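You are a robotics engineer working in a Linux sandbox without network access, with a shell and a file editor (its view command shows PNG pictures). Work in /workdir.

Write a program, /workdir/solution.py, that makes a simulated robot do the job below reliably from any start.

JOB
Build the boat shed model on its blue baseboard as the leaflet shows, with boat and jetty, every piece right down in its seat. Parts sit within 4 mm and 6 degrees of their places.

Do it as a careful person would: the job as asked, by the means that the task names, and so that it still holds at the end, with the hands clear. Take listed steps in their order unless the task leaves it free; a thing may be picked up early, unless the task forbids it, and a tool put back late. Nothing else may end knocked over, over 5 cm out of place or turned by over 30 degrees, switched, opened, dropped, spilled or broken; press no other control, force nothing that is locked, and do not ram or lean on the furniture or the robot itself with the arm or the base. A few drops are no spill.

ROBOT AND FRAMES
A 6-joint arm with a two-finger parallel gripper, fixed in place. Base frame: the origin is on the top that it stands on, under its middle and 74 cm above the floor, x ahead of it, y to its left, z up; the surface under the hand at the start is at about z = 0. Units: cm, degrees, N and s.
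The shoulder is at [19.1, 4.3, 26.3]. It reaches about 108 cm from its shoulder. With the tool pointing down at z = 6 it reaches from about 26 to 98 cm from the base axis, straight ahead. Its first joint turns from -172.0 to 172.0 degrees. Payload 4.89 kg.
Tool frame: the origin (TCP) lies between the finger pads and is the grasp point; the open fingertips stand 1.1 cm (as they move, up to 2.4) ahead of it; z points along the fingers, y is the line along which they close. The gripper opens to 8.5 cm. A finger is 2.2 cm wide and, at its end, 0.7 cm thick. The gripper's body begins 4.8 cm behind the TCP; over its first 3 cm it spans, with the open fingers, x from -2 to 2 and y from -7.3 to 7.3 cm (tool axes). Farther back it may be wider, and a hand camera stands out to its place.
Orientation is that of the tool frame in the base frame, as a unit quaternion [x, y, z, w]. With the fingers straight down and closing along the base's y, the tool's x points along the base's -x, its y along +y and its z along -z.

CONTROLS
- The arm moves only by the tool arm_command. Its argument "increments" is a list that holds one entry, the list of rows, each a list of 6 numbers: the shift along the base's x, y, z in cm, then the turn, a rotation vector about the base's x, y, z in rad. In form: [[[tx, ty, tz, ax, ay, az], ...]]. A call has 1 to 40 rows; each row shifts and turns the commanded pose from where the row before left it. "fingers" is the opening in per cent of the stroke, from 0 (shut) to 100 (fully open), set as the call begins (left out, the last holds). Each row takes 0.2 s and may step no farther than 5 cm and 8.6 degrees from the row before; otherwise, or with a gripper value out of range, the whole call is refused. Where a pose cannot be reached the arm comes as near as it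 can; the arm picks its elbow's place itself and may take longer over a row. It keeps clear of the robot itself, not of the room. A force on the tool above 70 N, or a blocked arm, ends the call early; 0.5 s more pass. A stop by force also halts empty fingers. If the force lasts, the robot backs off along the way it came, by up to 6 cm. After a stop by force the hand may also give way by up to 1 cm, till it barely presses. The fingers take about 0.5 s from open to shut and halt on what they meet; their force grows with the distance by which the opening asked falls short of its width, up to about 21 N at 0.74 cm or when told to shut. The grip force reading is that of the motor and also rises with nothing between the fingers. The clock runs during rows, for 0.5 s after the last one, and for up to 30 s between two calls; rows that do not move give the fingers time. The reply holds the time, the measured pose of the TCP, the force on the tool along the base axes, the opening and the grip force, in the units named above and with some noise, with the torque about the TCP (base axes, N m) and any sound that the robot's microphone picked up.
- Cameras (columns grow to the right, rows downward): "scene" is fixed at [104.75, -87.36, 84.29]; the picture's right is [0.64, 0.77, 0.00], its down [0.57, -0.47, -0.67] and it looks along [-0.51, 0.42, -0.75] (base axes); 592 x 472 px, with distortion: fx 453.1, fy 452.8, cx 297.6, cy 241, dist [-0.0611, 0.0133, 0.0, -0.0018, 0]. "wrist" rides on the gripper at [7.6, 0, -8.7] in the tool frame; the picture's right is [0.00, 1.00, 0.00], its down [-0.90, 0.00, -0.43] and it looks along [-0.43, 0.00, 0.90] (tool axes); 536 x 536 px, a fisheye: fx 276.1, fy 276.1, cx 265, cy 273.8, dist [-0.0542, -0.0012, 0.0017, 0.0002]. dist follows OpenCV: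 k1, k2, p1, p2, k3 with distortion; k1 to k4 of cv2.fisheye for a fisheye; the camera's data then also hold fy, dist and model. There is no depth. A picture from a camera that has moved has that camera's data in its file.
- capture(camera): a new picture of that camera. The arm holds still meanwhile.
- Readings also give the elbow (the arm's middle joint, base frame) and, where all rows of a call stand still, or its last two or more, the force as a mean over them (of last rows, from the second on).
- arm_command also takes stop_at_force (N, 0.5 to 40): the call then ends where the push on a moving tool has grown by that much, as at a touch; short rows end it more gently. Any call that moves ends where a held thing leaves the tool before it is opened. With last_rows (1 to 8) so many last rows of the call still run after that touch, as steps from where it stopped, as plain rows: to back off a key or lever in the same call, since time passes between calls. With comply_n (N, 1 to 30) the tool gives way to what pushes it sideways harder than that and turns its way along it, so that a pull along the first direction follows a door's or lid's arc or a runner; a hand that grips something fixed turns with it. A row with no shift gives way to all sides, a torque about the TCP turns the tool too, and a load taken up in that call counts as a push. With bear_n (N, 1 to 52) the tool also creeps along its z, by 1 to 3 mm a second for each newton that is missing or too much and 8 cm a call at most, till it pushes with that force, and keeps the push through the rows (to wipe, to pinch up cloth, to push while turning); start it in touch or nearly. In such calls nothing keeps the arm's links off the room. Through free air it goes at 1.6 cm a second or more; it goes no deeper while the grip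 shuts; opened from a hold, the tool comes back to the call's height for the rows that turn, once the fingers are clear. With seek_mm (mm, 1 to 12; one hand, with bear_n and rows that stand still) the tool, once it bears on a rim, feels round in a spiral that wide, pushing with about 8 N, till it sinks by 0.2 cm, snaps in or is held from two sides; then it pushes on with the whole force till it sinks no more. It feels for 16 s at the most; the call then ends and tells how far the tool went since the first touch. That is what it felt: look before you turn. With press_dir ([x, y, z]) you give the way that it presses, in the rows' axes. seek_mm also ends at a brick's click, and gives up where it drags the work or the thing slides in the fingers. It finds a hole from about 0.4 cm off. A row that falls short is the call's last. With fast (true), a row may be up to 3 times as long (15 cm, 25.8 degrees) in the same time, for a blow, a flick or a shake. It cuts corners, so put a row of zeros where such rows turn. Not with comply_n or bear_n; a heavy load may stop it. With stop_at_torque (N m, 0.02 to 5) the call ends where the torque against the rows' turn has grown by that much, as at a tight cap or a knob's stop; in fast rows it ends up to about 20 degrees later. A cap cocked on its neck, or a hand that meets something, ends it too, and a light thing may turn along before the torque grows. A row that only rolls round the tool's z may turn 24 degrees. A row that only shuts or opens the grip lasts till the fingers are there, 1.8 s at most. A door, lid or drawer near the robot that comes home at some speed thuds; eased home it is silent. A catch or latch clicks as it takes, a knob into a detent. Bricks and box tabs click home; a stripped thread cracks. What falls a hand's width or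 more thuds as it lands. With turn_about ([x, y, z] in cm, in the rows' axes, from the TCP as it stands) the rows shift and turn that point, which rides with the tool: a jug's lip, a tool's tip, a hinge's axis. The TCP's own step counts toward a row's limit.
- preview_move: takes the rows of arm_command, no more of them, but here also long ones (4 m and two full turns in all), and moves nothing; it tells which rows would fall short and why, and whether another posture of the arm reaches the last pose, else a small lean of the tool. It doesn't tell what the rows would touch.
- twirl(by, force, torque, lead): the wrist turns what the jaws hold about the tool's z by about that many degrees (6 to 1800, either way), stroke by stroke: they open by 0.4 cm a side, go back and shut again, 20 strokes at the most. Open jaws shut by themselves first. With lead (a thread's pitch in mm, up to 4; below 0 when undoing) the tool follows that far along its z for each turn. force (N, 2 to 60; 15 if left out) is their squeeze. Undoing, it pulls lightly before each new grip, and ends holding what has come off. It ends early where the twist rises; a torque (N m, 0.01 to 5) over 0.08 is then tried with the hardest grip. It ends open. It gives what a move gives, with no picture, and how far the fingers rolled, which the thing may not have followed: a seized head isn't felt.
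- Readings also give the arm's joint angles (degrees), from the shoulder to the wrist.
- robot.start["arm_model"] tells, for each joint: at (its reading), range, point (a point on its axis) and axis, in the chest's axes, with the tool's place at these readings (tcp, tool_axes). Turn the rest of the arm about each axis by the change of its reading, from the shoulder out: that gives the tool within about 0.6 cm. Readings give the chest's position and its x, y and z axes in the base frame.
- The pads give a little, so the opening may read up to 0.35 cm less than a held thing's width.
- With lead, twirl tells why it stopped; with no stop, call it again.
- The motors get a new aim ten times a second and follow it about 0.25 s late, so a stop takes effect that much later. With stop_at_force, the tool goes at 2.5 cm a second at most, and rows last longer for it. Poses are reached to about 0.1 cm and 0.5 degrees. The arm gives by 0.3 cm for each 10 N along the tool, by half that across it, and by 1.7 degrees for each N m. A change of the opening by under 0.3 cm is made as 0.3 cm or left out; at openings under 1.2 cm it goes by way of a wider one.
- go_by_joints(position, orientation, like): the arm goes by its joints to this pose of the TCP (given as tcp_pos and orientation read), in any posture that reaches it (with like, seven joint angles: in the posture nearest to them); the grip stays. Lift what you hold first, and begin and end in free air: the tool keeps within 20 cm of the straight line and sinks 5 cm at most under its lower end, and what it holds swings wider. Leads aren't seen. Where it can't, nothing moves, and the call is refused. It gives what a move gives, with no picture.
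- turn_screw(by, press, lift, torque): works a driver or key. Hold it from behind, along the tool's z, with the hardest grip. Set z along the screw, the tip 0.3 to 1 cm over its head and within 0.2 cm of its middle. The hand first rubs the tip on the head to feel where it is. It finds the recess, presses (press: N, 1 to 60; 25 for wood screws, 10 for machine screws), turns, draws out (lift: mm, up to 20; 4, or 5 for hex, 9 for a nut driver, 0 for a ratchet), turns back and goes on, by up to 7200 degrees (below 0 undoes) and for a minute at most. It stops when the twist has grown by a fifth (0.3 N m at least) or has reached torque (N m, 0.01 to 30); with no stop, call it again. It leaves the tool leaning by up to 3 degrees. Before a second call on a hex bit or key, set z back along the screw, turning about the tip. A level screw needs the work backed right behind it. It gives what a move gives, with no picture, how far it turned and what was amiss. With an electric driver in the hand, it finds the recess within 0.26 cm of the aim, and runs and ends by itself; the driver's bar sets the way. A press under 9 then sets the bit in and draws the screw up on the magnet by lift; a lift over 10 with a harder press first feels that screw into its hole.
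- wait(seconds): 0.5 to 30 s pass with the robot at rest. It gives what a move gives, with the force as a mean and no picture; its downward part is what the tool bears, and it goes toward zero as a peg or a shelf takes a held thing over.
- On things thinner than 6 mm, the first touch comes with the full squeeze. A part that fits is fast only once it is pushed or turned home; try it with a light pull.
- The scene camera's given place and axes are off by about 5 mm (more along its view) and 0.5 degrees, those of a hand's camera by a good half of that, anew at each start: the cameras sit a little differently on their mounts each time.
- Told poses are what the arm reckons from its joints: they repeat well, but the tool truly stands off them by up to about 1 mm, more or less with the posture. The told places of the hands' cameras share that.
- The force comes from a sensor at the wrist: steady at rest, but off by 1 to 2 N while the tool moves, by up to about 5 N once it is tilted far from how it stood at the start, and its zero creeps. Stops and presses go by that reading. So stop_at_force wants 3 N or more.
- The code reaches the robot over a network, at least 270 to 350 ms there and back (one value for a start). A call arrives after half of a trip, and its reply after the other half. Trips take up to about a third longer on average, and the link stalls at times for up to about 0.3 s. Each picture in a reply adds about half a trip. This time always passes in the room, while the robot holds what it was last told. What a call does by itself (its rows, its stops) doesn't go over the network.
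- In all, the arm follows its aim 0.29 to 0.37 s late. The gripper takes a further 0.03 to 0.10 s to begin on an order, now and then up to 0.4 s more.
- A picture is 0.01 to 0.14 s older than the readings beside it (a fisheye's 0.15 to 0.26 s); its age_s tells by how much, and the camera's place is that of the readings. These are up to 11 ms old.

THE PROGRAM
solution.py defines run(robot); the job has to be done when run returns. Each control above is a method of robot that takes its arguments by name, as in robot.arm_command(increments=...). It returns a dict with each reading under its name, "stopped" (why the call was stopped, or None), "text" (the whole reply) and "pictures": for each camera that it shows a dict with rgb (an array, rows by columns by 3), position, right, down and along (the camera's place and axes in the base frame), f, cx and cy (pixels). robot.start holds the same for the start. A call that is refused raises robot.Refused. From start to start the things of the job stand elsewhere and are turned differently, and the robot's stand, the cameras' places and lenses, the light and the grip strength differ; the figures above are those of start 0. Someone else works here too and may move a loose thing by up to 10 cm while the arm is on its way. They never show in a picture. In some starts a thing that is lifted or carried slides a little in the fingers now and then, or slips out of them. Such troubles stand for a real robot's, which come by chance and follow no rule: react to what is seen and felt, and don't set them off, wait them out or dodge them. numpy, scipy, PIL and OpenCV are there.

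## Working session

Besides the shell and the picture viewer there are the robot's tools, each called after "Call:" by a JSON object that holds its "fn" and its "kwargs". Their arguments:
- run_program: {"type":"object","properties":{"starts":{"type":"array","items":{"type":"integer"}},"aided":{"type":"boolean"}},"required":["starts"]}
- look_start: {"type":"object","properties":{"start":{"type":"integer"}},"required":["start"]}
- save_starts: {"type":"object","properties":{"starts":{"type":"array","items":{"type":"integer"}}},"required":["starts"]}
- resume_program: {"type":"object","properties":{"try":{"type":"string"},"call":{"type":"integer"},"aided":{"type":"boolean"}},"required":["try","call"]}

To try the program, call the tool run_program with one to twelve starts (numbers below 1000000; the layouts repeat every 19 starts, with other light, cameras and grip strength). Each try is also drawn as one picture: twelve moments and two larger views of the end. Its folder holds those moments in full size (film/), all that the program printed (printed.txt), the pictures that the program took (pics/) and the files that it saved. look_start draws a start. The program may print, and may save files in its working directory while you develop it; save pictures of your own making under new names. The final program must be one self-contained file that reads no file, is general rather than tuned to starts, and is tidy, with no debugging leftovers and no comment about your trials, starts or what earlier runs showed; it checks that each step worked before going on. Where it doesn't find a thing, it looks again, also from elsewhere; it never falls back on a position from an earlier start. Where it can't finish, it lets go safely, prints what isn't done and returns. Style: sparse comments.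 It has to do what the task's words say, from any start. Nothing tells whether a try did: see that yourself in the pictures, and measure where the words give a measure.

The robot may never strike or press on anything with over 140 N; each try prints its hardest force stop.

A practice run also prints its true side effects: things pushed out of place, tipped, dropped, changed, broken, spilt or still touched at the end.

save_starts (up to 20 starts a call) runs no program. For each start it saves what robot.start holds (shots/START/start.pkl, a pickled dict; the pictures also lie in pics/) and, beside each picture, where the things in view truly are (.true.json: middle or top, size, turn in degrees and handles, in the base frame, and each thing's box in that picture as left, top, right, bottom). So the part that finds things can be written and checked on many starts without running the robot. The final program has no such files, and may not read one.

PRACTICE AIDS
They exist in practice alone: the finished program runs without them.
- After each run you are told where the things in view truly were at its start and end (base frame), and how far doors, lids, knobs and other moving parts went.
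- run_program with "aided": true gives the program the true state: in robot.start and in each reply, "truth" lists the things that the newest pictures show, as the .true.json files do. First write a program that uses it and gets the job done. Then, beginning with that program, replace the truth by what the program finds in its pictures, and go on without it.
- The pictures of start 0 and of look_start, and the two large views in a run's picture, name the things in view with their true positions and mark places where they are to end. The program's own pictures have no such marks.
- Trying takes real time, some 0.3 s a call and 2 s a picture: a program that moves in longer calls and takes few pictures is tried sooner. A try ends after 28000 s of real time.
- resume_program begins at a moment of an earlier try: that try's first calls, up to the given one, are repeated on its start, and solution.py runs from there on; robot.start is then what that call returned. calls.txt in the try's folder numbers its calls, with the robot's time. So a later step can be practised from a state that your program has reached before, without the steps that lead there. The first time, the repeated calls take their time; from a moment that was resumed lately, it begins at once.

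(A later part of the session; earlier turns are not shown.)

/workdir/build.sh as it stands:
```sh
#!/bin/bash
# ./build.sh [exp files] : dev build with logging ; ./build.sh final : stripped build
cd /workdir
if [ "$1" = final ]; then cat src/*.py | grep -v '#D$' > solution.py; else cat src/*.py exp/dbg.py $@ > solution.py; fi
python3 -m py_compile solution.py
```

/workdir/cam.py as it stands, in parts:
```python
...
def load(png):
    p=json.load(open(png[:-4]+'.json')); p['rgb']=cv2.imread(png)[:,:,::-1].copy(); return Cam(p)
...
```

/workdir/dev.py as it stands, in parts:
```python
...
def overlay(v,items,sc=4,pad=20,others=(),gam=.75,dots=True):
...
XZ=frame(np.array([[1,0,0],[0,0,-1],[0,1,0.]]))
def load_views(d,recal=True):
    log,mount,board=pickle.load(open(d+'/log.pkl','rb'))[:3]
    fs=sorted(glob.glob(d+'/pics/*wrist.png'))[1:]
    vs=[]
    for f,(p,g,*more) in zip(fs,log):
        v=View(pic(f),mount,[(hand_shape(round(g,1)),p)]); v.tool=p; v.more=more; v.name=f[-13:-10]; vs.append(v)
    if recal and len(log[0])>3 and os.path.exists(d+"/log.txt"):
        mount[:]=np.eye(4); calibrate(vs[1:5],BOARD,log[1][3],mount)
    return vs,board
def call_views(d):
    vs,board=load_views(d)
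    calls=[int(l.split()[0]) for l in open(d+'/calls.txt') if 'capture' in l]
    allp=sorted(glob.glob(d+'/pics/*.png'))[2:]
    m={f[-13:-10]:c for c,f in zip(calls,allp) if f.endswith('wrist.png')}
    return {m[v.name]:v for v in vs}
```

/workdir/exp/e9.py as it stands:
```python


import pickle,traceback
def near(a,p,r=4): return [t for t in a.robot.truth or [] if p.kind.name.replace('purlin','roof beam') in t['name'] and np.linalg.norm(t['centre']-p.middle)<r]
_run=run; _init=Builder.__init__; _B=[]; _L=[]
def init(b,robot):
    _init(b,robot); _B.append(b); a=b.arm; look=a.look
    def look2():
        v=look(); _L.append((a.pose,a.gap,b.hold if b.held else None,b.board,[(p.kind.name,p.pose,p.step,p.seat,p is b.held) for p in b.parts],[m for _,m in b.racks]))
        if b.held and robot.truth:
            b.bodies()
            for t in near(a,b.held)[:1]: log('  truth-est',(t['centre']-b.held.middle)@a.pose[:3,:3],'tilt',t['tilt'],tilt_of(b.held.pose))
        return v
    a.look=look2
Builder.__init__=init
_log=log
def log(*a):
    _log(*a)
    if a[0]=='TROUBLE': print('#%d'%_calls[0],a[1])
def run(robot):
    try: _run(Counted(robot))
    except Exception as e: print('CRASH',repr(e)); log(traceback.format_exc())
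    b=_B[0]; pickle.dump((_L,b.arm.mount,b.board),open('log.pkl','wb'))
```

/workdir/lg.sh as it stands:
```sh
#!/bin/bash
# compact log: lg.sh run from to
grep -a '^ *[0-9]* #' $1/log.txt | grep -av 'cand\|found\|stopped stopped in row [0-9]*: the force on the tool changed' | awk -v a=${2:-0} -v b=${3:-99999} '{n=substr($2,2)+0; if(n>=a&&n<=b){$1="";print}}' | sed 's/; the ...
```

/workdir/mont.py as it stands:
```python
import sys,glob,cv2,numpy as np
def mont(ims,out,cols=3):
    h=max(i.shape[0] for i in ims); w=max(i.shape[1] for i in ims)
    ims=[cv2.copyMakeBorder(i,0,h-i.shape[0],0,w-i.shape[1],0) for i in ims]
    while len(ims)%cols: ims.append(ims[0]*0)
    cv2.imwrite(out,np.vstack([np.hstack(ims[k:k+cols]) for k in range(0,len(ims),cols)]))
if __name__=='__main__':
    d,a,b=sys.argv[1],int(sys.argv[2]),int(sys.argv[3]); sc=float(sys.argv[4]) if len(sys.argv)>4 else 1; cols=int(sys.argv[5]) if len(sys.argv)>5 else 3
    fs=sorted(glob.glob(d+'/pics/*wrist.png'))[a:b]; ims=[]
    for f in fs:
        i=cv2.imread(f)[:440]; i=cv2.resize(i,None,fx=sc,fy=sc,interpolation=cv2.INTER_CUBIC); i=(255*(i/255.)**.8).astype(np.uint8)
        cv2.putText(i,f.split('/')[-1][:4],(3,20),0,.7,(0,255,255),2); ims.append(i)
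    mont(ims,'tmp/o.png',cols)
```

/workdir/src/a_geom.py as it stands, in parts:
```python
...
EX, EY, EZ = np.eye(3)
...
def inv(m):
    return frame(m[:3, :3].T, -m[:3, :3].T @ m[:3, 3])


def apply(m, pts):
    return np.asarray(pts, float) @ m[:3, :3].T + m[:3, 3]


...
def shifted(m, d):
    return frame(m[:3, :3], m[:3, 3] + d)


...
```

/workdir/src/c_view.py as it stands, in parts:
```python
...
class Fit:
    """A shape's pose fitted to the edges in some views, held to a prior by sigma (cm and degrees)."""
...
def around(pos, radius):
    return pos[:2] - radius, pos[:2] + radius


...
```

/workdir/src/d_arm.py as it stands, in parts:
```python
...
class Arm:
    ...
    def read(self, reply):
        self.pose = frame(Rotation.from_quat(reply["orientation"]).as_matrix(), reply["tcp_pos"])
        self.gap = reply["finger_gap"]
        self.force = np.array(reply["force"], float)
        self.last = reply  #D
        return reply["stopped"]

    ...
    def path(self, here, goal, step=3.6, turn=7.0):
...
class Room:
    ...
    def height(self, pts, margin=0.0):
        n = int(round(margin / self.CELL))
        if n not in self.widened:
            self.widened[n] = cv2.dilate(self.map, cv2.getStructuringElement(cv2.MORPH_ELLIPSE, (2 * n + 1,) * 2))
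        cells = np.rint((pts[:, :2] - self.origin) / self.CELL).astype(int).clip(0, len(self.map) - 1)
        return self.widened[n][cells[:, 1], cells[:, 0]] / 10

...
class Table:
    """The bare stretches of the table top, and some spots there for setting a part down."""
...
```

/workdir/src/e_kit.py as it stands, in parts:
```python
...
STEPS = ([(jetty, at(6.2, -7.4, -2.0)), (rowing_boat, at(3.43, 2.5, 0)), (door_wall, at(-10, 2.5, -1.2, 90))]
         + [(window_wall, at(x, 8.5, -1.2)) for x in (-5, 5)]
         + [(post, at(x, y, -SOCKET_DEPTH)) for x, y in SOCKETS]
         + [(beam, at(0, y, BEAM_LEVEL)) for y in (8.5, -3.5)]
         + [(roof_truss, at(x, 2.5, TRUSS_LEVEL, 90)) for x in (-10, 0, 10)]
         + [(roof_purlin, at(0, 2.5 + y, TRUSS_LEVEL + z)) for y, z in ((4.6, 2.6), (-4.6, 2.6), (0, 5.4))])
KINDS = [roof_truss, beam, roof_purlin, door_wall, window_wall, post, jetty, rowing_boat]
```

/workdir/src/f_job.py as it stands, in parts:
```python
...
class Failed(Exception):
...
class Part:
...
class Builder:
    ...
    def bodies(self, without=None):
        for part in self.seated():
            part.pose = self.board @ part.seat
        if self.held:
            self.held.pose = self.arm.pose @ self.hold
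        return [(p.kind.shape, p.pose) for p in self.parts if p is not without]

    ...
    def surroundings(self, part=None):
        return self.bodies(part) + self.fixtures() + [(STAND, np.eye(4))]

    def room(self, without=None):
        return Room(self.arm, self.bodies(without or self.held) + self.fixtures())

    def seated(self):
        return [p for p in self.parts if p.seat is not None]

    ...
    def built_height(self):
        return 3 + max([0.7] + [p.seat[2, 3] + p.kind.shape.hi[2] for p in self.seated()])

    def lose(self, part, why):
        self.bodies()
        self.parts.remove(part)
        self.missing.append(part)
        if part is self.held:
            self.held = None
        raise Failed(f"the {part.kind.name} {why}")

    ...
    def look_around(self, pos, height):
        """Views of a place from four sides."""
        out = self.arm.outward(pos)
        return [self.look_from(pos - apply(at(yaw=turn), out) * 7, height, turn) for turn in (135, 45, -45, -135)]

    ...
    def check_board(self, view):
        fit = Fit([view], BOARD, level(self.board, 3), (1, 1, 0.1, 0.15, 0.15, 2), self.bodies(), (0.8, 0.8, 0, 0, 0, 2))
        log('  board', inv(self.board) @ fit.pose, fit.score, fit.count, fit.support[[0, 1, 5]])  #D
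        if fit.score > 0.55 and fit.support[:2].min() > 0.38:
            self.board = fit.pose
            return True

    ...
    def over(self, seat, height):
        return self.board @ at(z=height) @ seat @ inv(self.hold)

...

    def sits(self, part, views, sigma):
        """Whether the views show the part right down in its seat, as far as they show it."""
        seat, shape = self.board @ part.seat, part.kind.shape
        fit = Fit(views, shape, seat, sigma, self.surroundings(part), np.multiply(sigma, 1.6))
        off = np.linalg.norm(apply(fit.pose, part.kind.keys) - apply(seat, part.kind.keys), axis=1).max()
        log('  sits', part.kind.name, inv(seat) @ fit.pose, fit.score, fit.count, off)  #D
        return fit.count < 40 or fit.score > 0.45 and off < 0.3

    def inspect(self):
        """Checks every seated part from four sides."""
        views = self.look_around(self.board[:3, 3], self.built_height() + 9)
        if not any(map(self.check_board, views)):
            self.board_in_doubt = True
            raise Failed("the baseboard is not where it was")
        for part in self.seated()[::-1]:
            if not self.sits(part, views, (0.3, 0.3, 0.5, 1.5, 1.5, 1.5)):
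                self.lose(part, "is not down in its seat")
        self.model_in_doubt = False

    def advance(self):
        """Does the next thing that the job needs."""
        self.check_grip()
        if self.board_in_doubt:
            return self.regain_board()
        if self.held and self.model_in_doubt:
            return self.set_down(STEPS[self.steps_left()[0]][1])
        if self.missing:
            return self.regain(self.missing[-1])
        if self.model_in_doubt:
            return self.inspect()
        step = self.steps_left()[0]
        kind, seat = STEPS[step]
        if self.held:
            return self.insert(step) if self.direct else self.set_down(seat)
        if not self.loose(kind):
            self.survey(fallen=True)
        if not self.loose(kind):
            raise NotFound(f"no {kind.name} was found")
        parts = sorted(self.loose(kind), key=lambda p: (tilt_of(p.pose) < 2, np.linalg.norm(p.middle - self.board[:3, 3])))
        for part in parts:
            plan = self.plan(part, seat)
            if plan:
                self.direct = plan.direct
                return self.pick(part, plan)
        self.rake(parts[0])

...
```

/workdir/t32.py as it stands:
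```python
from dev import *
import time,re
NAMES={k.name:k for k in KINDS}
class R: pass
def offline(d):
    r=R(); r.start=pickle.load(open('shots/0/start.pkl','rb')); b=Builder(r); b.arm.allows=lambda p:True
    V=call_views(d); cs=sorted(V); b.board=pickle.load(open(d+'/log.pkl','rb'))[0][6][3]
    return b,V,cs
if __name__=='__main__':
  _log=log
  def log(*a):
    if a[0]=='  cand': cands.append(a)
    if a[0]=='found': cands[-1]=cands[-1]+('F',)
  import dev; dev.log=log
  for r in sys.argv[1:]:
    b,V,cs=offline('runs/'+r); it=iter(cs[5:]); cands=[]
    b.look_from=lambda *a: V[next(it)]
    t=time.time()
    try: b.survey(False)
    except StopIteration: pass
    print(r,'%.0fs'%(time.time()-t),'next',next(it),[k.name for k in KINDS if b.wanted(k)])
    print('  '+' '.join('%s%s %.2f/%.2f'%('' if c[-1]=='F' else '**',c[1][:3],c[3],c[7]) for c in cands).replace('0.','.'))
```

```bash
cd /workdir; ./lg.sh runs/016_start40 526 540; echo; ./lg.sh runs/016_start41 499 540; for r in 40 41; do grep -c "NOT IN" runs/016_start$r/log.txt; grep -c SLID runs/016_start$r/log.txt; done
```

```text
 #526 board [0.04 0.04 -0.02 | yaw 0.1 tilt -0.0 -0.0] 0.89 180 [1. 0.83 0.91]
 #526 sits purlin [0.05 0.02 -0.20 | yaw 0.0 tilt 0.0 0.0] 0.84 199 0.21
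 #538 board [-0.06 -0.03 -0.00 | yaw 0.1 tilt -0.0 -0.0] 0.71 179 [0.71 0.69 0.69]
 #538 sits boat [-0.01 -0.11 0.09 | yaw -0.5 tilt -0.1 3.4] 0.71 480 0.16
 #538 sits jetty [-0.04 0.09 0.03 | yaw 0.0 tilt 0.1 -1.6] 0.92 562 0.11
 #538 sits post [0.11 0.00 0.00 | yaw 0.3 tilt -0.9 0.0] 0.73 260 0.11
 #538 sits post [0.10 0.00 0.01 | yaw 0.2 tilt -0.3 -0.2] 0.62 95 0.10
 #538 sits post [0.05 -0.01 -0.00 | yaw -0.6 tilt -0.6 -0.1] 0.74 164 0.06
 #538 sits post [-0.02 0.05 -0.00 | yaw 0.2 tilt 0.2 -0.4] 0.74 278 0.05
 #538 sits post [-0.10 0.02 0.00 | yaw 0.6 tilt 0.7 -0.6] 0.74 166 0.11
 #538 sits post [0.16 0.16 0.23 | yaw 1.7 tilt 1.9 1.7] 0.67 86 0.33
 #538 TROUBLE the post is not down in its seat

 #499 board [-0.01 -0.00 0.01 | yaw -0.0 tilt -0.0 0.1] 0.88 173 [0.98 0.83 0.85]
 #499 sits purlin [0.01 0.02 0.04 | yaw -0.0 tilt -0.3 0.0] 0.84 181 0.09
 #511 board [0.01 -0.03 -0.03 | yaw 0.1 tilt 0.0 -0.0] 0.73 217 [0.7 0.69 0.64]
 #511 sits boat [0.04 0.09 0.06 | yaw -2.7 tilt -0.6 3.1] 0.60 574 0.22
 #511 sits jetty [-0.02 -0.09 0.06 | yaw -0.0 tilt -0.4 1.8] 0.96 501 0.13
 #511 sits post [0.07 -0.02 -0.00 | yaw -0.1 tilt -0.4 0.5] 0.75 151 0.08
 #511 sits post [0.32 0.26 0.01 | yaw 0.2 tilt 0.6 0.5] 0.18 47 0.42
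 #511 TROUBLE the post is not down in its seat
 #537 board [-0.01 -0.03 0.01 | yaw -0.1 tilt -0.0 -0.0] 0.80 231 [0.78 0.78 0.79]
 #537 sits boat [-0.14 0.22 0.49 | yaw -0.5 tilt 0.4 -0.9] 0.59 565 0.58
 #537 TROUBLE the boat is not down in its seat
1
0
1
3
```

```bash
cd /workdir; for r in 40 41; do grep -aE " (plan|insert|NOT IN|SLID|calib|staged|TROUBLE|preview|aim reset)" runs/016_start$r/log.txt | awk '$2~/#/{n=substr($2,2)+0; if(n<540)print}' | cut -c1-90 | awk '{printf "%s | ",$0} END{print ""}' | sed 's/  */ /g'; tail -1 runs/016_start$r/log.txt | cut -c1-60; done
```

```text
 52 #16 calib fits [1. 0.99 1. 0.99] | 53 #16 calib [32.60 -49.18 3.01 | yaw 140.0 tilt 0.1 0.0] 0.14 [ 0.35 0.03 -0.01 0. | 169 #39 plan jetty ((0, 0, 3.4), 0, 0, -15, 0) 5.40 False | 230 #52 staged [-0.08 -0.02 0.12 | yaw -0.5 tilt 0.3 -0.1] [22.60 -67.68 -0.10 | yaw 90.0 | 237 #55 plan jetty ((0, 0, 3.4), 0, 0, 0, 0) 5.40 True | 257 #62 insert 0 0.00 | 318 #78 plan boat ((0.3, 0, 1.7), 0, -15, 0, -8) 6.00 False | 395 #92 staged [0.02 -0.02 0.22 | yaw -0.3 tilt 0.1 0.1] [18.10 -63.68 0.00 | yaw 90.0 ti | 404 #95 plan boat ((-0.9, 0, 1.7), 0, 0, 0, 0) 6.00 True | 424 #102 insert 1 0.00 | 466 #115 plan door wall ((0, 0, 6.0), 0, 0, 0.0, 0.0) 2.80 True | 487 #122 insert 2 0.00 | 553 #138 plan window wall ((0, 0, 6.0), 0, 0, 0.0, 0.0) 2.80 True | 577 #145 insert 3 0.00 | 645 #159 plan window wall ((0, 0, 6.0), 0, 0, 0.0, 0.0) 2.80 True | 669 #166 insert 4 0.00 | 744 #182 plan post ((0, 0, 8.5), 0, 0, 0.0, 0.0) 3.60 True | 768 #189 insert 5 0.90 | 827 #202 plan post ((0, 0, 7.2), 0, 0, 0.0, 0.0) 3.60 True | 851 #209 insert 6 0.00 | 933 #223 plan post ((0, 0, 7.2), 180, 0, 0.0, 0.0) 2.70 True | 962 #230 insert 7 0.00 | 1043 #244 plan post ((0, 0, 7.2), 0, 0, 0.0, 0.0) 3.60 True | 1066 #251 insert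 8 0.00 | 1142 #265 plan post ((0, 0, 7.2), 0, 0, 0.0, 0.0) 2.70 True | 1167 #272 insert 9 0.00 | 1209 #281 NOT IN | 1264 #291 plan post ((0, 0, 7.2), 0, 0, 0.0, 0.0) 3.60 True | 1283 #298 insert 10 0.00 | 1352 #312 plan beam ((0, 0, 0.25), 0, 0, 0.0, 0.0) 4.00 True | 1376 #322 insert 11 0.00 | 1459 #341 plan beam ((0, 0, 0.25), 0, 0, 0.0, 0.0) 4.00 True | 1489 #351 insert 12 0.00 | 1574 #368 plan truss ((0, 0, 3.4), 0, 0, 0.0, 0.0) 3.60 True | 1606 #378 insert 13 0.00 | 1654 #391 plan truss ((0, 0, 3.4), 0, 0, 0.0, 0.0) 3.60 True | 1679 #401 insert 14 0.00 | 1753 #414 plan truss ((0, 0, 4.2), 0, 0, 0.0, 0.0) 2.70 True | 1780 #424 insert 15 0.00 | 1849 #438 plan purlin ((-2.6, 0, 0.35), 180, 0, 0.0, 0.0) 3.40 True | 1877 #448 insert 16 0.00 | 1988 #469 preview would fall short: row 7 (row 7: the arm would meet the robot's body; sho | 1988 #470 preview would fall short: row 4 (row 4: the arm would meet the robot's body; sho | 1989 #471 plan purlin ((-7, 0, 0.35), 180, 0, 0.0, 0.0) 3.40 True | 2019 #481 insert 17 0.00 | 2120 #502 preview would fall short: row 4 (row 4: the arm would meet the robot's body; sho | 2121 #503 plan purlin ((-2.6, 0, 0.35), 180, 0, 0.0, 0.0) 3.40 True | 2150 #513 insert 18 0.00 | 2260 #538 TROUBLE the post is not down in its seat | 
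2796 #719 TROUBLE the post lies where the hand cannot take i
 55 #16 calib fits [1. 1. 1. 1.] | 55 #16 calib [31.78 -49.28 3.02 | yaw 133.3 tilt 0.0 0.1] 0.12 [-0.16 0.28 -0.14 0.01 | 169 #39 plan jetty ((-1.8, 0, 3.4), 180, -36, 0, 0) 5.40 False | 236 #51 staged [0.01 0.00 0.12 | yaw -0.3 tilt -0.4 -0.2] [19.28 -65.28 -0.10 | yaw -90.0 | 244 #54 plan jetty ((0, 0, 3.4), 180, 0, 0, 0) 5.40 True | 267 #61 insert 0 0.00 | 328 #75 plan boat ((-0.9, 0, 1.7), 0, 25, 6, 0) 6.00 False | 398 #88 staged [-0.01 0.04 0.12 | yaw -0.1 tilt 0.1 -0.0] [19.28 -65.28 0.00 | yaw 90.0 t | 407 #91 plan boat ((-0.9, 0, 1.7), 0, 0, 0, 0) 6.00 True | 431 #98 insert 1 0.00 | 471 #111 plan door wall ((0, 0, 6.0), 0, 0, 0.0, 0.0) 2.80 True | 494 #118 insert 2 0.00 | 548 #131 plan window wall ((0, 0, 6.0), 0, 0, 0.0, 0.0) 2.80 True | 573 #138 insert 3 0.00 | 584 #141 SLID | 642 #152 plan window wall ((0, 0, 6.0), 0, 0, 0.0, 0.0) 2.80 True | 667 #159 insert 4 0.00 | 701 #165 SLID | 736 #172 plan post ((0, 0, 8.5), 0, 0, 0.0, 0.0) 3.60 True | 762 #179 insert 5 0.90 | 824 #193 plan post ((0, 0, 7.2), 0, 0, 0.0, 0.0) 3.60 True | 850 #200 insert 6 0.00 | 933 #214 plan post ((0, 0, 7.2), 0, 0, 0.0, 0.0) 2.70 True | 959 #221 insert 7 0.00 | 1047 #236 plan post ((0, 0, 7.2), 0, 0, 0.0, 0.0) 3.60 True | 1071 #243 insert 8 0.00 | 1148 #257 plan post ((0, 0, 7.2), 0, 0, 0.0, 0.0) 2.70 True | 1176 #264 insert 9 0.00 | 1253 #278 plan post ((0, 0, 7.2), 0, 0, 0.0, 0.0) 3.60 True | 1278 #285 insert 10 0.00 | 1357 #299 plan beam ((0, 0, 0.25), 0, 0, 0.0, 0.0) 4.00 True | 1383 #309 insert 11 0.00 | 1457 #323 plan beam ((0, 0, 0.25), 0, 0, 0.0, 0.0) 4.00 True | 1487 #333 insert 12 0.00 | 1564 #348 plan truss ((0, 0, 3.4), 0, 0, 0.0, 0.0) 3.60 True | 1594 #358 insert 13 0.00 | 1659 #372 plan truss ((0, 0, 3.4), 0, 0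, 0.0, 0.0) 3.60 True | 1690 #382 insert 14 0.00 | 1759 #395 plan truss ((0, 0, 4.2), 0, 0, 0.0, 0.0) 2.70 True | 1793 #405 insert 15 0.00 | 1824 #411 SLID | 1860 #419 plan purlin ((-2.6, 0, 0.35), 180, 0, 0.0, 0.0) 3.40 True | 1892 #429 insert 16 0.00 | 1974 #440 NOT IN | 2030 #451 plan purlin ((-2.6, 0, 0.35), 180, 0, 0.0, 0.0) 3.40 True | 2062 #461 insert 17 0.00 | 2149 #476 preview would fall short: row 4 (row 4: the arm would meet the robot's body; sho | 2150 #477 plan purlin ((-5.5, 0, 0.35), 0, 0, 0.0, 0.0) 3.40 True | 2176 #487 insert 18 0.00 | 2285 #511 TROUBLE the post is not down in its seat | 2367 #537 TROUBLE the boat is not down in its seat | 
3636 #941   sits truss [-0.05 -0.01 0.06 | yaw -0.1 tilt -0.
```

```bash
cd /workdir; for r in 40 41; do echo; grep -a " sits " runs/016_start$r/log.txt | head -18 | cut -c6-110; done; grep -a -B7 -A3 "SLID\|NOT IN" runs/016_start41/log.txt | cut -c6-130 | grep -av stopped | head -60
```

```text
#77   sits jetty [-0.03 -0.01 0.05 | yaw 0.1 tilt 0.0 -0.0] 0.78 177 0.06
#114   sits boat [0.03 -0.00 0.07 | yaw -0.3 tilt 0.2 -0.0] 0.99 261 0.08
#137   sits door wall [0.01 -0.07 0.05 | yaw 0.7 tilt -0.1 0.1] 0.83 257 0.11
#158   sits window wall [-0.01 0.03 -0.02 | yaw -0.2 tilt -0.2 0.1] 0.77 269 0.05
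#181   sits window wall [-0.02 -0.05 -0.01 | yaw 0.4 tilt -0.2 0.2] 0.73 274 0.07
#201   sits post [-0.01 0.02 -0.02 | yaw 0.0 tilt -0.2 -0.1] 0.91 182 0.03
#222   sits post [0.01 -0.01 0.04 | yaw 0.1 tilt -0.1 0.1] 0.90 182 0.04
#243   sits post [-0.01 0.01 0.10 | yaw -0.1 tilt -0.3 -0.0] 0.96 184 0.10
#264   sits post [0.00 0.03 -0.18 | yaw 0.0 tilt -0.6 -0.1] 0.87 180 0.19
#290   sits post [0.02 -0.00 0.14 | yaw 0.1 tilt 0.2 0.1] 0.98 184 0.14
#311   sits post [0.02 -0.01 0.18 | yaw 0.0 tilt 0.2 -0.2] 0.96 184 0.19
#340   sits beam [0.03 0.02 0.01 | yaw -0.1 tilt 0.2 0.0] 0.81 227 0.06
#367   sits beam [-0.04 0.03 -0.02 | yaw 0.1 tilt 0.1 0.0] 0.88 225 0.07
#390   sits truss [-0.05 0.00 0.03 | yaw -0.1 tilt -0.1 -0.1] 0.98 227 0.07
#413   sits truss [-0.08 0.03 0.05 | yaw -0.0 tilt -0.1 -0.2] 0.98 227 0.10
#437   sits truss [-0.00 0.03 0.07 | yaw -0.2 tilt 0.1 -0.0] 1.00 227 0.10
#468   sits purlin [-0.05 0.06 0.06 | yaw 0.2 tilt 0.3 0.1] 0.82 194 0.13
#501   sits purlin [-0.02 0.00 0.06 | yaw -0.1 tilt 0.7 -0.0] 0.97 166 0.18

#74   sits jetty [0.00 0.03 -0.03 | yaw 0.1 tilt -0.5 0.1] 0.95 176 0.08
#110   sits boat [0.04 0.01 0.08 | yaw -0.1 tilt 0.2 0.0] 0.98 261 0.09
#130   sits door wall [0.01 0.01 0.05 | yaw -0.5 tilt -0.1 -0.1] 0.84 239 0.07
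#151   sits window wall [-0.02 0.02 0.04 | yaw 0.2 tilt -0.1 -0.3] 0.87 222 0.06
#171   sits window wall [-0.01 0.03 -0.01 | yaw 0.2 tilt -0.0 -0.2] 0.91 223 0.04
#192   sits post [0.01 0.01 0.13 | yaw -0.1 tilt 0.2 -0.2] 0.83 184 0.13
#213   sits post [0.00 0.01 0.03 | yaw 0.1 tilt -0.2 -0.1] 0.91 181 0.04
#235   sits post [0.00 -0.00 0.06 | yaw -0.1 tilt 0.3 -0.0] 0.96 181 0.06
#256   sits post [-0.00 -0.01 -0.11 | yaw 0.1 tilt -0.3 -0.0] 0.85 180 0.11
#277   sits post [0.01 0.00 0.13 | yaw -0.0 tilt 0.2 0.1] 0.99 183 0.14
#298   sits post [0.02 -0.01 0.17 | yaw 0.0 tilt 0.4 -0.0] 1.00 183 0.17
#322   sits beam [0.01 0.15 0.00 | yaw 0.1 tilt 0.2 0.1] 0.86 223 0.16
#347   sits beam [-0.02 0.01 -0.02 | yaw -0.0 tilt 0.3 0.0] 0.88 226 0.08
#371   sits truss [0.04 0.00 0.03 | yaw 0.1 tilt 0.2 0.0] 0.98 226 0.07
#394   sits truss [0.02 0.02 0.07 | yaw 0.0 tilt 0.0 -0.0] 0.99 226 0.08
#418   sits truss [0.03 0.03 0.02 | yaw 0.2 tilt -0.0 -0.0] 0.99 226 0.07
#450   sits purlin [-0.03 0.00 -0.08 | yaw 0.0 tilt 0.2 0.0] 0.94 183 0.12
#475   sits purlin [0.00 -0.01 0.05 | yaw 0.2 tilt 0.4 -0.0] 0.96 185 0.14
#134 refit window wall [0.02 -0.04 -0.00 | yaw 0.2 tilt -0.0 0.0] 0.88 196 [1.   0.85 1.   0.85 1.   0.91]
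#134   cand window wall [62.25 -58.65 0.48 | yaw 135.2 tilt 0.1 0.1] 0.88 196 [1.   0.85] 1.00 1.47
#137 gripped 0.59 [0.3 0.4 0.7] [-0.02 -0.01 0.01 | yaw 0.3 tilt -0.1 -0.1]
#138 insert 3 0.00
#141   truth-est [0.02 0.03 0.43] tilt 0 0.07
#141   hold [-0.01  0.03  0.32  0.08 -0.01  0.14] 0.73 152 [1. 1. 1.]
#141   hold [-0.01  0.03  0.32  0.1  -0.02  0.15] 0.78 152 [1. 1. 1.]
#141 SLID
#141   board [0.03 -0.00 -0.01 | yaw 0.0 tilt -0.0 0.1] 0.94 385 [0.94 0.97 0.94]
#144   truth-est [-0.02  0.01  0.09] tilt 0 0.15
#144   hold [-0.01 -0.02 -0.02  0.1   0.07  0.04] 0.75 155 [1.   0.99 1.  ]

#162   truth-est [-0.04  0.04  0.06] tilt 0 0.16
#162   hold [ 0.    0.05  0.    0.15 -0.11  0.04] 0.76 160 [1.   0.99 1.  ]
#162   hold [ 0.    0.05  0.    0.15 -0.13  0.04] 0.77 160 [1.   0.99 1.  ]
#162   board [0.01 -0.00 -0.02 | yaw 0.0 tilt -0.0 0.0] 0.89 252 [0.91 0.9  0.89]
#165   truth-est [ 0.03 -0.02  0.31] tilt 0 0.24
#165   hold [-0.    0.03  0.34  0.1   0.32  0.  ] 0.72 155 [1.   0.99 1.  ]
#165   hold [-0.    0.03  0.33  0.1   0.37  0.  ] 0.72 155 [1.   0.99 1.  ]
#165 SLID
#165   board [-0.00 -0.01 0.06 | yaw -0.0 tilt 0.0 -0.1] 0.91 209 [0.93 0.95 0.93]
#166    left [ 0.   -0.02  1.44  0.   -0.01  1.44] [0.6 0.8 0.2]

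#404 gripped 1.40 [0.  0.3 1.4] [-0.04 -0.02 0.02 | yaw -0.0 tilt -0.1 -0.2]
#405 insert 15 0.00
#408   hold [ 0.05 -0.05 -0.06 -0.02  0.07  0.09] 1.00 151 [1. 1. 1.]
#408   hold [ 0.05 -0.05 -0.06 -0.02  0.07  0.09] 1.00 151 [1. 1. 1.]
#408   board [-0.01 -0.03 -0.00 | yaw -0.0 tilt -0.0 -0.1] 0.96 250 [0.93 1.   0.99]
#411   hold [ 0.04 -0.04  0.35  0.03 -0.1  -0.01] 1.00 152 [1. 1. 1.]
#411   hold [ 0.04 -0.04  0.35  0.03 -0.1  -0.01] 1.00 152 [1. 1. 1.]
#411 SLID
#411   board [0.01 -0.00 0.02 | yaw 0.1 tilt 0.0 -0.0] 0.84 232 [1.   0.73 0.84]
#413    left [ 0.02 -0.01  1.14  0.04 -0.01  1.12] [-0.5  0.4 -0.3]

#438    left [-0.03  0.01  0.57 -0.03  0.    0.58] [-0.3  1.   1.6]
#440   hold [ 0.03  0.04  0.03  0.    0.01 -0.02] 0.96 112 [1.   1.   0.99]
#440   hold [ 0.03  0.04  0.04  0.    0.07 -0.02] 0.96 112 [1.   1.   0.99]
#440   board [-0.02 -0.01 -0.00 | yaw -0.0 tilt 0.0 -0.0] 0.90 82 [0.9  0.93 0.97]
#440    left [-0.04  0.04  0.34 -0.04  0.03  0.37] [-0.3  1.1  1.6]
#440 NOT IN
#442   hold [-0.01  0.02 -0.14  0.    0.08 -0.08] 0.90 110 [0.8  0.83 0.82]
#442   hold [-0.02  0.02 -0.08  0.    0.94 -0.1 ] 0.91 112 [0.8  0.83 0.82]
#442   board [0.01 0.01 -0.03 | yaw -0.0 tilt -0.0 0.0] 0.99 82 [0.98 1.   0.99]
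```

```bash
cd /workdir; cat > st.py <<'E'
from t32 import *
import dev
def state(d,call,V=None):
    """builder as it was at a capture call"""
    r=R(); r.start=pickle.load(open('shots/0/start.pkl','rb')); b=Builder(r); b.arm.allows=lambda p:True
    V=V or call_views(d); v=V[call]; hold,b.board,parts,racks=v.more
    b.arm.pose=b.arm.aim=v.tool; b.arm.mount=v.mount
    for name,pose,step,seat,held in parts:
        p=Part(NAMES[name],pose); p.step,p.seat=step,seat; b.parts.append(p)
        if held: b.held,b.hold,b.gripped=p,hold,hold
    ks=[k for k in KINDS if k.rack for _ in range(sum(s is k for s,_ in STEPS))]
    b.racks=[(k.rack,m) for k,m in zip(ks,racks)]
    cs=sorted(V); b.table=Table([V[c] for c in cs[5:12]],around(b.board[:3,3],62),b.arm.shoulder)
    return b,V
E
cat > t36.py <<'E'
from st import *
for d,c in (('runs/016_start40',538),('runs/016_start41',511)):
    b,V=state(d,c); cs=[k for k in sorted(V) if k<=c][-4:]; views=[V[k] for k in cs]
    for v in views: b.check_board(v)
    for p in sorted(b.seated(),key=lambda p:p.step):
        o=b.surroundings(p); out=''
        for dz in (0,.45,1.2):
            seat=shifted(b.board@p.seat,-EZ*dz)
            t=Fit(views,p.kind.shape,seat,(.08,.08,.04,.4,.3,.5),o); sg=(0.3, 0.3, 0.5, 1.5, 1.5, 1.5)
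            f=Fit(views,p.kind.shape,seat,sg,o,np.multiply(sg,1.6))
            off=np.linalg.norm(apply(f.pose, p.kind.keys) - apply(seat, p.kind.keys), axis=1).max()
            out+=' | %.2f %5.1f  %.2f %5.1f off %.2f'%(t.score,t.evidence,f.score,f.evidence,off)
        print('%-11s %3d'%(p.kind.name,t.count),out)
E
python3 t36.py
```

```text
  board pos [-0.056 -0.029 -0.003] yaw 0.12 tilt [-0.01 -0.02] 0.71 179 [0.709 0.687 0.687]
  board pos [ 0.052  0.015 -0.023] yaw -0.12 tilt [0.01 0.  ] 0.94 186 [1.    0.899 0.96 ]
  board pos [-0.063 -0.014  0.034] yaw 0.05 tilt [-0.03  0.  ] 0.88 246 [0.842 0.933 0.879]
  board pos [0.034 0.027 0.004] yaw -0.07 tilt [ 0.04 -0.01] 0.91 236 [0.952 0.886 0.884]
jetty       406  | 0.92  22.3  0.93  22.7 off 0.11 | 0.66   6.2  0.93  22.8 off 0.47 | 0.43  -5.2  0.93  22.8 off 1.21
boat        379  | 0.78  24.5  0.74  19.9 off 0.05 | 0.61   5.4  0.51  -4.0 off 0.57 | 0.62   5.1  0.56   0.9 off 1.20
door wall   413  | 0.72   8.8  0.67   6.6 off 0.06 | 0.54  -0.5  0.73   9.4 off 0.50 | 0.56   0.3  0.72   7.0 off 1.20
window wall 215  | 0.68   3.7  0.79   6.4 off 0.16 | 0.67   3.0  0.80   6.0 off 0.52 | 0.71   4.4  0.62   2.5 off 1.70
window wall 300  | 0.69   4.2  0.69   4.7 off 0.05 | 0.62   2.1  0.60   1.7 off 0.56 | 0.66   3.5  0.66   2.6 off 0.89
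post         94  | 0.82   2.7  0.67   1.2 off 0.33 | 0.82   2.7  0.80   2.7 off 0.06 | 0.80   3.0  0.84   3.0 off 0.17
post        105  | 0.56   0.1  0.73   2.6 off 0.50 | 0.63   1.0  0.67   1.1 off 0.05 | 0.58   0.3  0.62   0.8 off 0.23
post        169  | 0.72   2.4  0.76   2.9 off 0.06 | 0.79   3.7  0.72   2.8 off 0.54 | 0.69   2.4  0.75   3.4 off 0.18
post        178  | 0.69   2.3  0.74   3.2 off 0.11 | 0.73   3.6  0.74   3.2 off 0.11 | 0.67   2.8  0.73   3.6 off 0.59
post        278  | 0.75   6.3  0.75   6.2 off 0.06 | 0.75   6.3  0.77   7.3 off 0.07 | 0.70   5.4  0.76   6.7 off 0.59
post        254  | 0.63   2.2  0.69   3.9 off 0.09 | 0.64   2.4  0.69   3.9 off 0.09 | 0.66   3.4  0.69   3.9 off 0.36
beam        451  | 0.70   6.2  0.69   5.8 off 0.12 | 0.64   3.6  0.76   8.4 off 0.64 | 0.46  -5.2  0.70   5.8 off 1.21
beam        579  | 0.83  11.8  0.84  12.4 off 0.09 | 0.70   6.5  0.83  11.4 off 0.46 | 0.48  -3.6  0.84  12.4 off 1.23
truss       952  | 0.77  61.4  0.77  62.1 off 0.03 | 0.77  60.8  0.77  62.4 off 0.46 | 0.36 -50.7  0.76  60.9 off 1.21
truss       988  | 0.82  88.3  0.82  88.2 off 0.05 | 0.82  86.3  0.82  86.6 off 0.48 | 0.33 -65.3  0.82  87.4 off 1.22
truss       923  | 0.82  74.2  0.83  74.5 off 0.07 | 0.82  70.9  0.83  75.5 off 0.48 | 0.39 -42.0  0.82  73.7 off 1.23
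purlin      906  | 0.81  33.4  0.81  33.7 off 0.12 | 0.75  26.0  0.81  34.0 off 0.48 | 0.39 -18.0  0.81  34.0 off 1.23
purlin      985  | 0.81  37.4  0.81  38.0 off 0.07 | 0.76  29.4  0.81  38.2 off 0.51 | 0.37 -21.6  0.81  38.3 off 1.26
purlin      1063  | 0.79  38.6  0.79  38.7 off 0.07 | 0.41 -20.8  0.79  38.5 off 0.51 | 0.34 -29.0  0.79  38.6 off 1.26
  board pos [ 0.038 -0.036  0.015] yaw -0.05 tilt [0.06 0.01] 0.84 229 [1.    0.743 0.841]
  board pos [0.003 0.022 0.003] yaw 0.01 tilt [ 0.01 -0.03] 0.94 205 [1.    0.913 0.888]
  board pos [-0.011 -0.003  0.001] yaw -0.09 tilt [-0.02  0.04] 1.00 214 [1. 1. 1.]
  board pos [-0.034 -0.052  0.004] yaw 0.10 tilt [-0.06 -0.08] 0.97 147 [0.951 1.    0.98 ]
jetty       595  | 0.86  27.7  0.86  27.6 off 0.11 | 0.72  15.3  0.86  27.7 off 0.50 | 0.52  -2.0  0.86  27.7 off 1.24
boat        449  | 0.95  55.1  0.95  54.3 off 0.22 | 0.74  21.7  0.91  49.0 off 0.47 | 0.57   3.0  0.92  49.0 off 1.18
door wall   197  | 0.69   4.5  0.77  10.6 off 0.45 | 0.42  -3.5  0.79  11.3 off 0.67 | 0.34  -4.9  0.83   8.8 off 1.08
window wall  12  | 1.00   2.1  1.00   2.9 off 0.14 | 0.00   0.0  0.00   0.0 off 0.00 | 0.41  -0.9  0.67   2.7 off 0.95
window wall 175  | 0.97  11.1  0.96  11.2 off 0.20 | 0.64   2.7  0.96  11.1 off 0.35 | 0.65   3.3  0.68   5.3 off 1.17
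post          0  | 0.00   0.0  0.00   0.0 off 0.00 | 0.00   0.0  0.00   0.0 off 0.00 | 0.00   0.0  0.00   0.0 off 0.00
post        126  | 0.88   6.3  0.88   6.4 off 0.07 | 0.88   6.3  0.89   6.4 off 0.06 | 0.88   6.3  0.88   6.4 off 0.06
post        110  | 0.92   3.7  0.92   3.6 off 0.07 | 0.92   3.7  0.93   3.7 off 0.08 | 0.93   3.7  0.92   3.6 off 0.07
post          0  | 0.00   0.0  0.00   0.0 off 0.00 | 0.00   0.0  0.00   0.0 off 0.00 | 0.00   0.0  0.00   0.0 off 0.00
post          0  | 0.00   0.0  0.00   0.0 off 0.00 | 0.00   0.0  0.00   0.0 off 0.00 | 0.00   0.0  0.00   0.0 off 0.00
post        109  | 0.94   4.6  0.92   4.5 off 0.05 | 0.95   5.6  0.93   5.4 off 0.08 | 0.80   3.8  0.94   5.5 off 0.49
beam         27  | 0.87   2.2  0.85   1.9 off 0.10 | 0.34  -1.3  0.88   3.0 off 0.49 | 0.25  -4.2  0.87   3.5 off 1.21
beam        680  | 0.94  26.6  0.95  27.7 off 0.10 | 0.84  21.6  0.94  29.5 off 0.49 | 0.54  -0.5  0.95  27.8 off 1.23
truss       329  | 0.93  35.7  0.94  37.3 off 0.21 | 0.39 -14.6  0.94  37.2 off 0.58 | 0.48  -6.5  0.93  36.9 off 1.32
truss       465  | 0.87  47.8  0.87  47.9 off 0.11 | 0.53  -2.7  0.87  47.9 off 0.50 | 0.34 -31.3  0.87  47.4 off 1.24
truss       415  | 0.83  47.2  0.83  48.5 off 0.11 | 0.75  27.5  0.83  47.3 off 0.50 | 0.36 -26.2  0.83  47.3 off 1.25
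purlin      364  | 0.21 -19.1  0.28  -7.8 off 1.14 | 0.17 -20.0  0.38  -4.5 off 0.98 | 0.27 -12.4  0.34  -5.2 off 0.46
purlin      668  | 0.17 -43.5  0.40 -13.1 off 0.32 | 0.33 -21.8  0.40 -13.5 off 0.36 | 0.35 -20.6  0.47  -7.4 off 1.25
purlin      588  | 0.24 -27.2  0.29 -23.5 off 1.32 | 0.23 -28.6  0.28 -24.5 off 0.96 | 0.25 -26.9  0.25 -27.6 off 1.22
```

```bash
cd /workdir; cat > t37.py <<'E'
from st import *
d,c='runs/016_start41',511
b,V=state(d,c); cs=[k for k in sorted(V) if k<=c][-4:]; views=[V[k] for k in cs]; print(cs); b.bodies()
mont([overlay(v,[(p.kind.shape,p.pose) for p in b.seated() if p.kind is roof_purlin],600,30) for v in views],'tmp/o.png',2)
E
python3 t37.py; grep -n capture runs/016_start41/calls.txt | sed -n '1,3p;118,130p' | tr '\n' ' '; ls runs/016_start41/pics | wc -l; grep -c capture runs/016_start41/calls.txt
```

```text
[502, 505, 508, 511]
1:1 0.2 s capture 4:4 5.1 s capture 7:7 14.1 s capture 480:480 1056.7 s capture 483:483 1060.9 s capture 490:490 1077.2 s capture 493:493 1081.7 s capture 496:496 1093.0 s capture 499:499 1098.0 s capture 502:502 1105.0 s capture 505:505 1110.8 s capture 508:508 1116.2 s capture 511:511 1121.9 s capture 515:515 1134.5 s capture 518:518 1140.2 s capture 521:521 1145.8 s capture 560
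278
```

View /workdir/tmp/o.png

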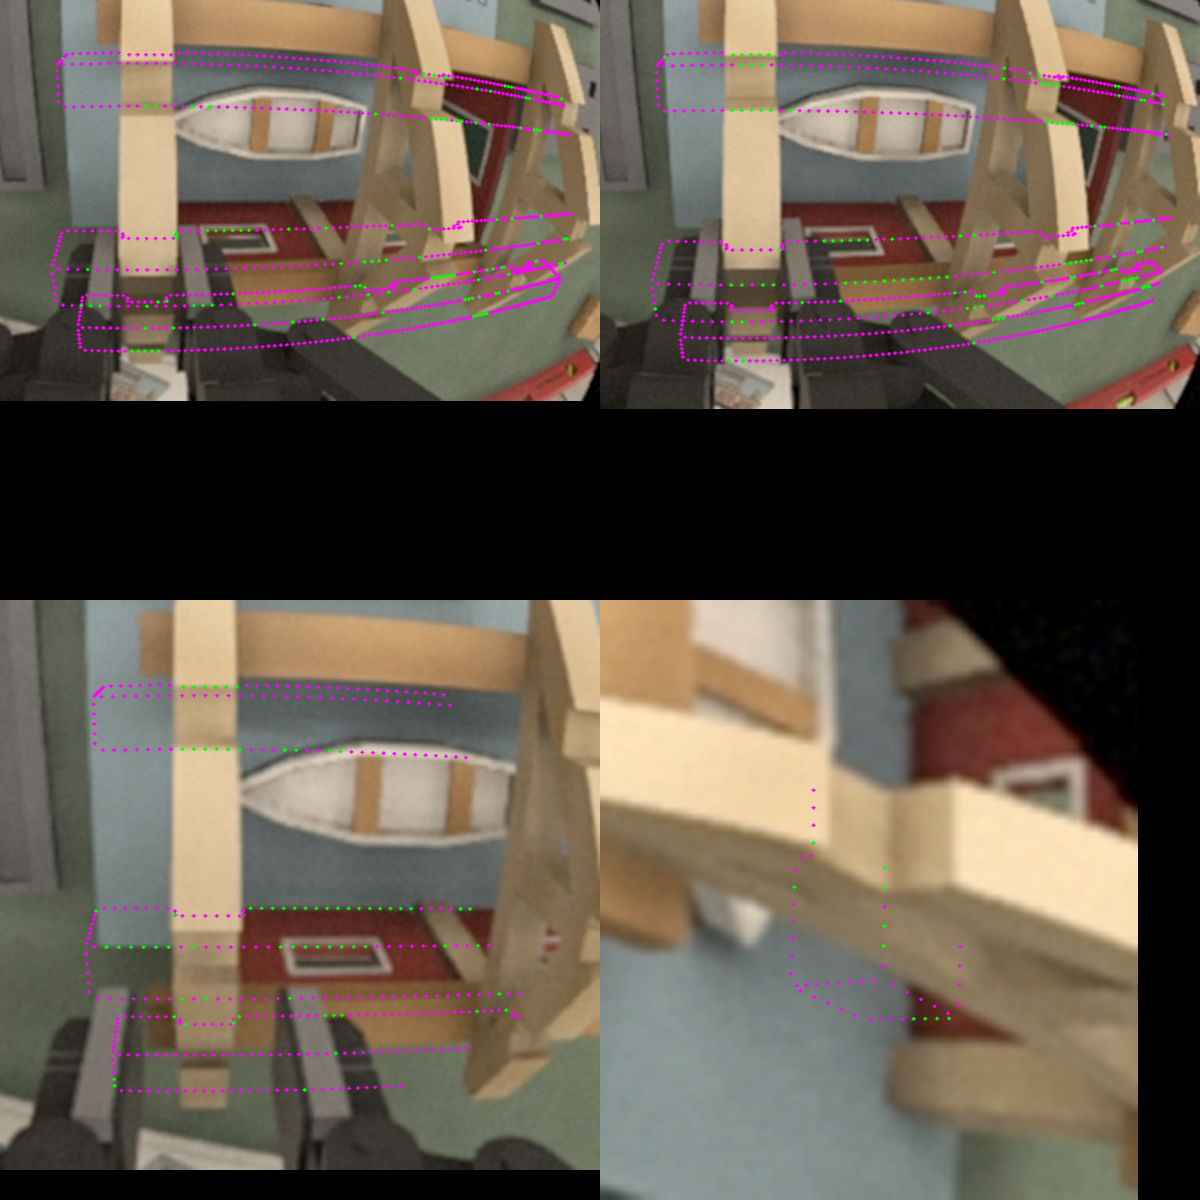

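```bash
cd /workdir; ls runs/016_start41/pics/*.png | xargs -n1 basename | sed -n '1,6p;95,104p;270,282p' | tr '\n' ' '; ls runs/016_start41/pics | grep -c true; ls runs/016_start41/pics/*.png | wc -l;  ls runs/016_start40/pics/*.png | wc -l; grep -c capture runs/016_start40/calls.txt; cat runs/016_start41/pics/100_wrist.json | head -c 600; python3 -c "
import pickle;print(len(pickle.load(open('runs/016_start41/log.pkl','rb'))[0]))"
```

```text
000_scene.png 000_wrist.png 001_scene.png 004_wrist.png 009_wrist.png 013_wrist.png 332_wrist.png 336_wrist.png 340_wrist.png 343_wrist.png 347_wrist.png 350_wrist.png 358_wrist.png 361_wrist.png 365_wrist.png 368_wrist.png 962_wrist.png 965_wrist.png 968_wrist.png 971_wrist.png 974_wrist.png 978_wrist.png 982_wrist.png 985_wrist.png 989_wrist.png 993_wrist.png 997_wrist.png 0
280
184
182
{"position": [48.85, -82.37, 13.39], "right": [-0.1601, 0.9816, -0.1036], "down": [0.6148, 0.1814, 0.7676], "along": [0.7723, 0.0592, -0.6326], "f": 276.1, "cx": 265.0, "cy": 273.8, "fy": 276.1, "dist": [-0.0542, -0.0012, 0.0017, 0.0002], "model": "fisheye", "age_s": 0.212}277
```

```bash
cd /workdir; python3 - <<'E'
s=open('dev.py').read()
s=s.replace("def load_views","num=lambda f:(int(os.path.basename(f).split('_')[0]),f)\ndef load_views")
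s=s.replace("sorted(glob.glob(d+'/pics/*wrist.png'))","sorted(glob.glob(d+'/pics/*wrist.png'),key=num)").replace("sorted(glob.glob(d+'/pics/*.png'))","sorted(glob.glob(d+'/pics/*.png'),key=num)").replace("f[-13:-10]","num(f)[0]")
open('dev.py','w').write(s)
E
sed -i "s/for d,c in (('runs\/016_start40',538),/for d,c in (/; s/511)):/511),):/" t36.py; python3 t36.py | tail -19
```

```text
jetty       403  | 0.94  20.4  0.96  21.3 off 0.13 | 0.64   4.9  0.97  21.5 off 0.54 | 0.47  -3.1  0.97  21.4 off 1.28
boat        460  | 0.74  27.0  0.62   9.5 off 0.38 | 0.60   5.2  0.60   6.2 off 0.47 | 0.63   7.6  0.60   5.8 off 1.15
door wall   386  | 0.58   1.5  0.64   4.0 off 0.44 | 0.50  -2.0  0.67   5.0 off 0.65 | 0.45  -3.6  0.66   4.5 off 0.95
window wall 145  | 0.69   3.3  0.70   4.0 off 0.11 | 0.64   1.2  0.68   3.4 off 0.40 | 0.66   2.1  0.63   2.2 off 1.61
window wall 177  | 0.62   1.6  0.67   3.1 off 0.39 | 0.43  -2.5  0.67   3.5 off 0.73 | 0.62   1.4  0.69   3.5 off 1.63
post         52  | 0.60   0.2  0.22  -1.8 off 0.40 | 0.56   0.1  0.21  -1.5 off 0.38 | 0.60   0.2  0.71   1.0 off 0.41
post        151  | 0.75   3.3  0.75   3.4 off 0.05 | 0.74   3.3  0.75   3.4 off 0.05 | 0.74   3.3  0.75   3.4 off 0.05
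post        169  | 0.73   2.5  0.69   2.4 off 0.45 | 0.73   2.5  0.67   2.1 off 0.50 | 0.64   1.5  0.71   2.8 off 0.30
post        166  | 0.69   2.5  0.73   3.0 off 0.18 | 0.70   2.5  0.75   3.4 off 0.19 | 0.59   0.9  0.73   3.8 off 0.44
post        302  | 0.77   6.8  0.76   6.5 off 0.06 | 0.75   6.6  0.71   5.7 off 0.44 | 0.71   5.8  0.71   5.9 off 0.19
post        236  | 0.60   1.2  0.64   2.3 off 0.11 | 0.59   1.2  0.64   2.3 off 0.12 | 0.56   0.3  0.67   3.2 off 0.18
beam        312  | 0.79   8.3  0.79   8.4 off 0.08 | 0.68   3.8  0.78   7.9 off 0.48 | 0.48  -2.6  0.79   8.1 off 1.21
beam        613  | 0.78  11.2  0.78  11.0 off 0.06 | 0.59   1.9  0.77  10.4 off 0.50 | 0.40 -10.2  0.62   3.9 off 0.74
truss       887  | 0.76  57.4  0.76  57.7 off 0.05 | 0.75  53.5  0.76  58.3 off 0.50 | 0.38 -42.7  0.76  57.8 off 1.25
truss       946  | 0.81  85.9  0.81  85.8 off 0.09 | 0.80  84.8  0.81  87.4 off 0.52 | 0.31 -67.9  0.81  86.5 off 1.26
truss       856  | 0.75  51.7  0.76  52.4 off 0.10 | 0.75  52.1  0.75  52.3 off 0.51 | 0.36 -49.0  0.75  50.5 off 1.26
purlin      779  | 0.93  40.4  0.94  40.5 off 0.12 | 0.51  -3.8  0.93  41.0 off 0.54 | 0.51  -3.5  0.92  46.6 off 1.28
purlin      1039  | 0.84  44.3  0.84  44.6 off 0.15 | 0.85  45.3  0.84  44.2 off 0.52 | 0.44 -15.1  0.84  44.1 off 1.26
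purlin      1061  | 0.88  50.0  0.88  50.7 off 0.15 | 0.53  -3.2  0.88  50.6 off 0.55 | 0.43 -17.4  0.87  49.6 off 1.30
```

```bash
cd /workdir; python3 - <<'E'
s=open('src/f_job.py').read()
old=s[s.index("    def sits("):s.index("    def advance(")]
new='''    def sits(self, part, views, sigma):
        """Whether the views show the part right down in its seat, as far as they show it."""
        seat, shape, others = self.board @ part.seat, part.kind.shape, self.surroundings(part)
        fit = max(Fit(views, shape, seat, (0.08, 0.08, 0.04, 0.4, 0.3, 0.5), others),
                  Fit(views, shape, seat, sigma, others, np.multiply(sigma, 1.6)), key=lambda f: f.evidence)
        off = np.linalg.norm(apply(fit.pose, part.kind.keys) - apply(seat, part.kind.keys), axis=1).max()
        log('  sits', part.kind.name, inv(seat) @ fit.pose, fit.score, fit.count, off)  #D
        return fit.count < 40 or fit.score > 0.45 and off < 0.35

    def covered(self, part):
        pts = apply(part.pose, part.kind.core)
        return (self.room(part).height(pts) > pts[:, 2].max() + 0.6).mean() > 0.15

    def inspect(self):
        """Checks, from four sides, the seated parts that are not built over."""
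        views = self.look_around(self.board[:3, 3], self.built_height() + 9)
        if not any([self.check_board(view) for view in views]):
            self.board_in_doubt = True
            raise Failed("the baseboard is not where it was")
        for part in sorted(self.seated(), key=lambda p: -p.step):
            if not self.covered(part) and not self.sits(part, views, (0.3, 0.3, 0.5, 1.5, 1.5, 1.5)):
                self.lose(part, "is not down in its seat")
        self.model_in_doubt = False

'''
s=s.replace(old,new)
open('src/f_job.py','w').write(s)
E
cat > t36.py <<'E'
from st import *
for d,c in (('runs/016_start40',538),('runs/016_start41',511)):
    b,V=state(d,c); cs=[k for k in sorted(V) if k<=c][-4:]; views=[V[k] for k in cs]
    b.look_around=lambda *a: views; b.inspect()
E
python3 t36.py | grep -v board; ./build.sh exp/e9.py
```

```text
  sits purlin pos [0.037 0.008 0.05 ] yaw 0.04 tilt [0.05 0.87] 0.79 1171 0.07
  sits purlin pos [ 0.023 -0.019  0.062] yaw -0.04 tilt [0.01 0.6 ] 0.81 1165 0.07
  sits purlin pos [-0.039  0.064  0.024] yaw 0.25 tilt [ 0.03 -0.22] 0.81 1095 0.12
  sits truss pos [0.006 0.039 0.027] yaw -0.26 tilt [-0.03  0.03] 0.83 1001 0.07
  sits truss pos [0.007 0.037 0.02 ] yaw -0.11 tilt [-0.04 -0.21] 0.82 1131 0.05
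  sits truss pos [ 0.026 -0.01   0.006] yaw -0.09 tilt [-0.01 -0.  ] 0.77 1036 0.03
  sits jetty pos [-0.047  0.083  0.012] yaw 0.16 tilt [ 0.05 -1.58] 0.93 561 0.11
  sits purlin pos [0.074 0.082 0.09 ] yaw 0.09 tilt [ 0.03 -0.56] 0.88 1154 0.15
  sits purlin pos [-0.049 -0.092  0.048] yaw 0.20 tilt [0.02 0.45] 0.84 1211 0.15
  sits purlin pos [-0.066 -0.06   0.069] yaw 0.12 tilt [-0.08  0.23] 0.94 960 0.12
  sits truss pos [-0.077  0.034  0.051] yaw 0.07 tilt [-0.04 -0.23] 0.76 933 0.10
  sits truss pos [-0.048  0.036  0.057] yaw -0.11 tilt [ 0.02 -0.11] 0.81 1151 0.09
  sits truss pos [-0.021 -0.002  0.046] yaw -0.02 tilt [-0.03  0.12] 0.76 1013 0.05
  sits jetty pos [-0.029 -0.105  0.048] yaw 0.12 tilt [-0.39  1.8 ] 0.96 501 0.13
```

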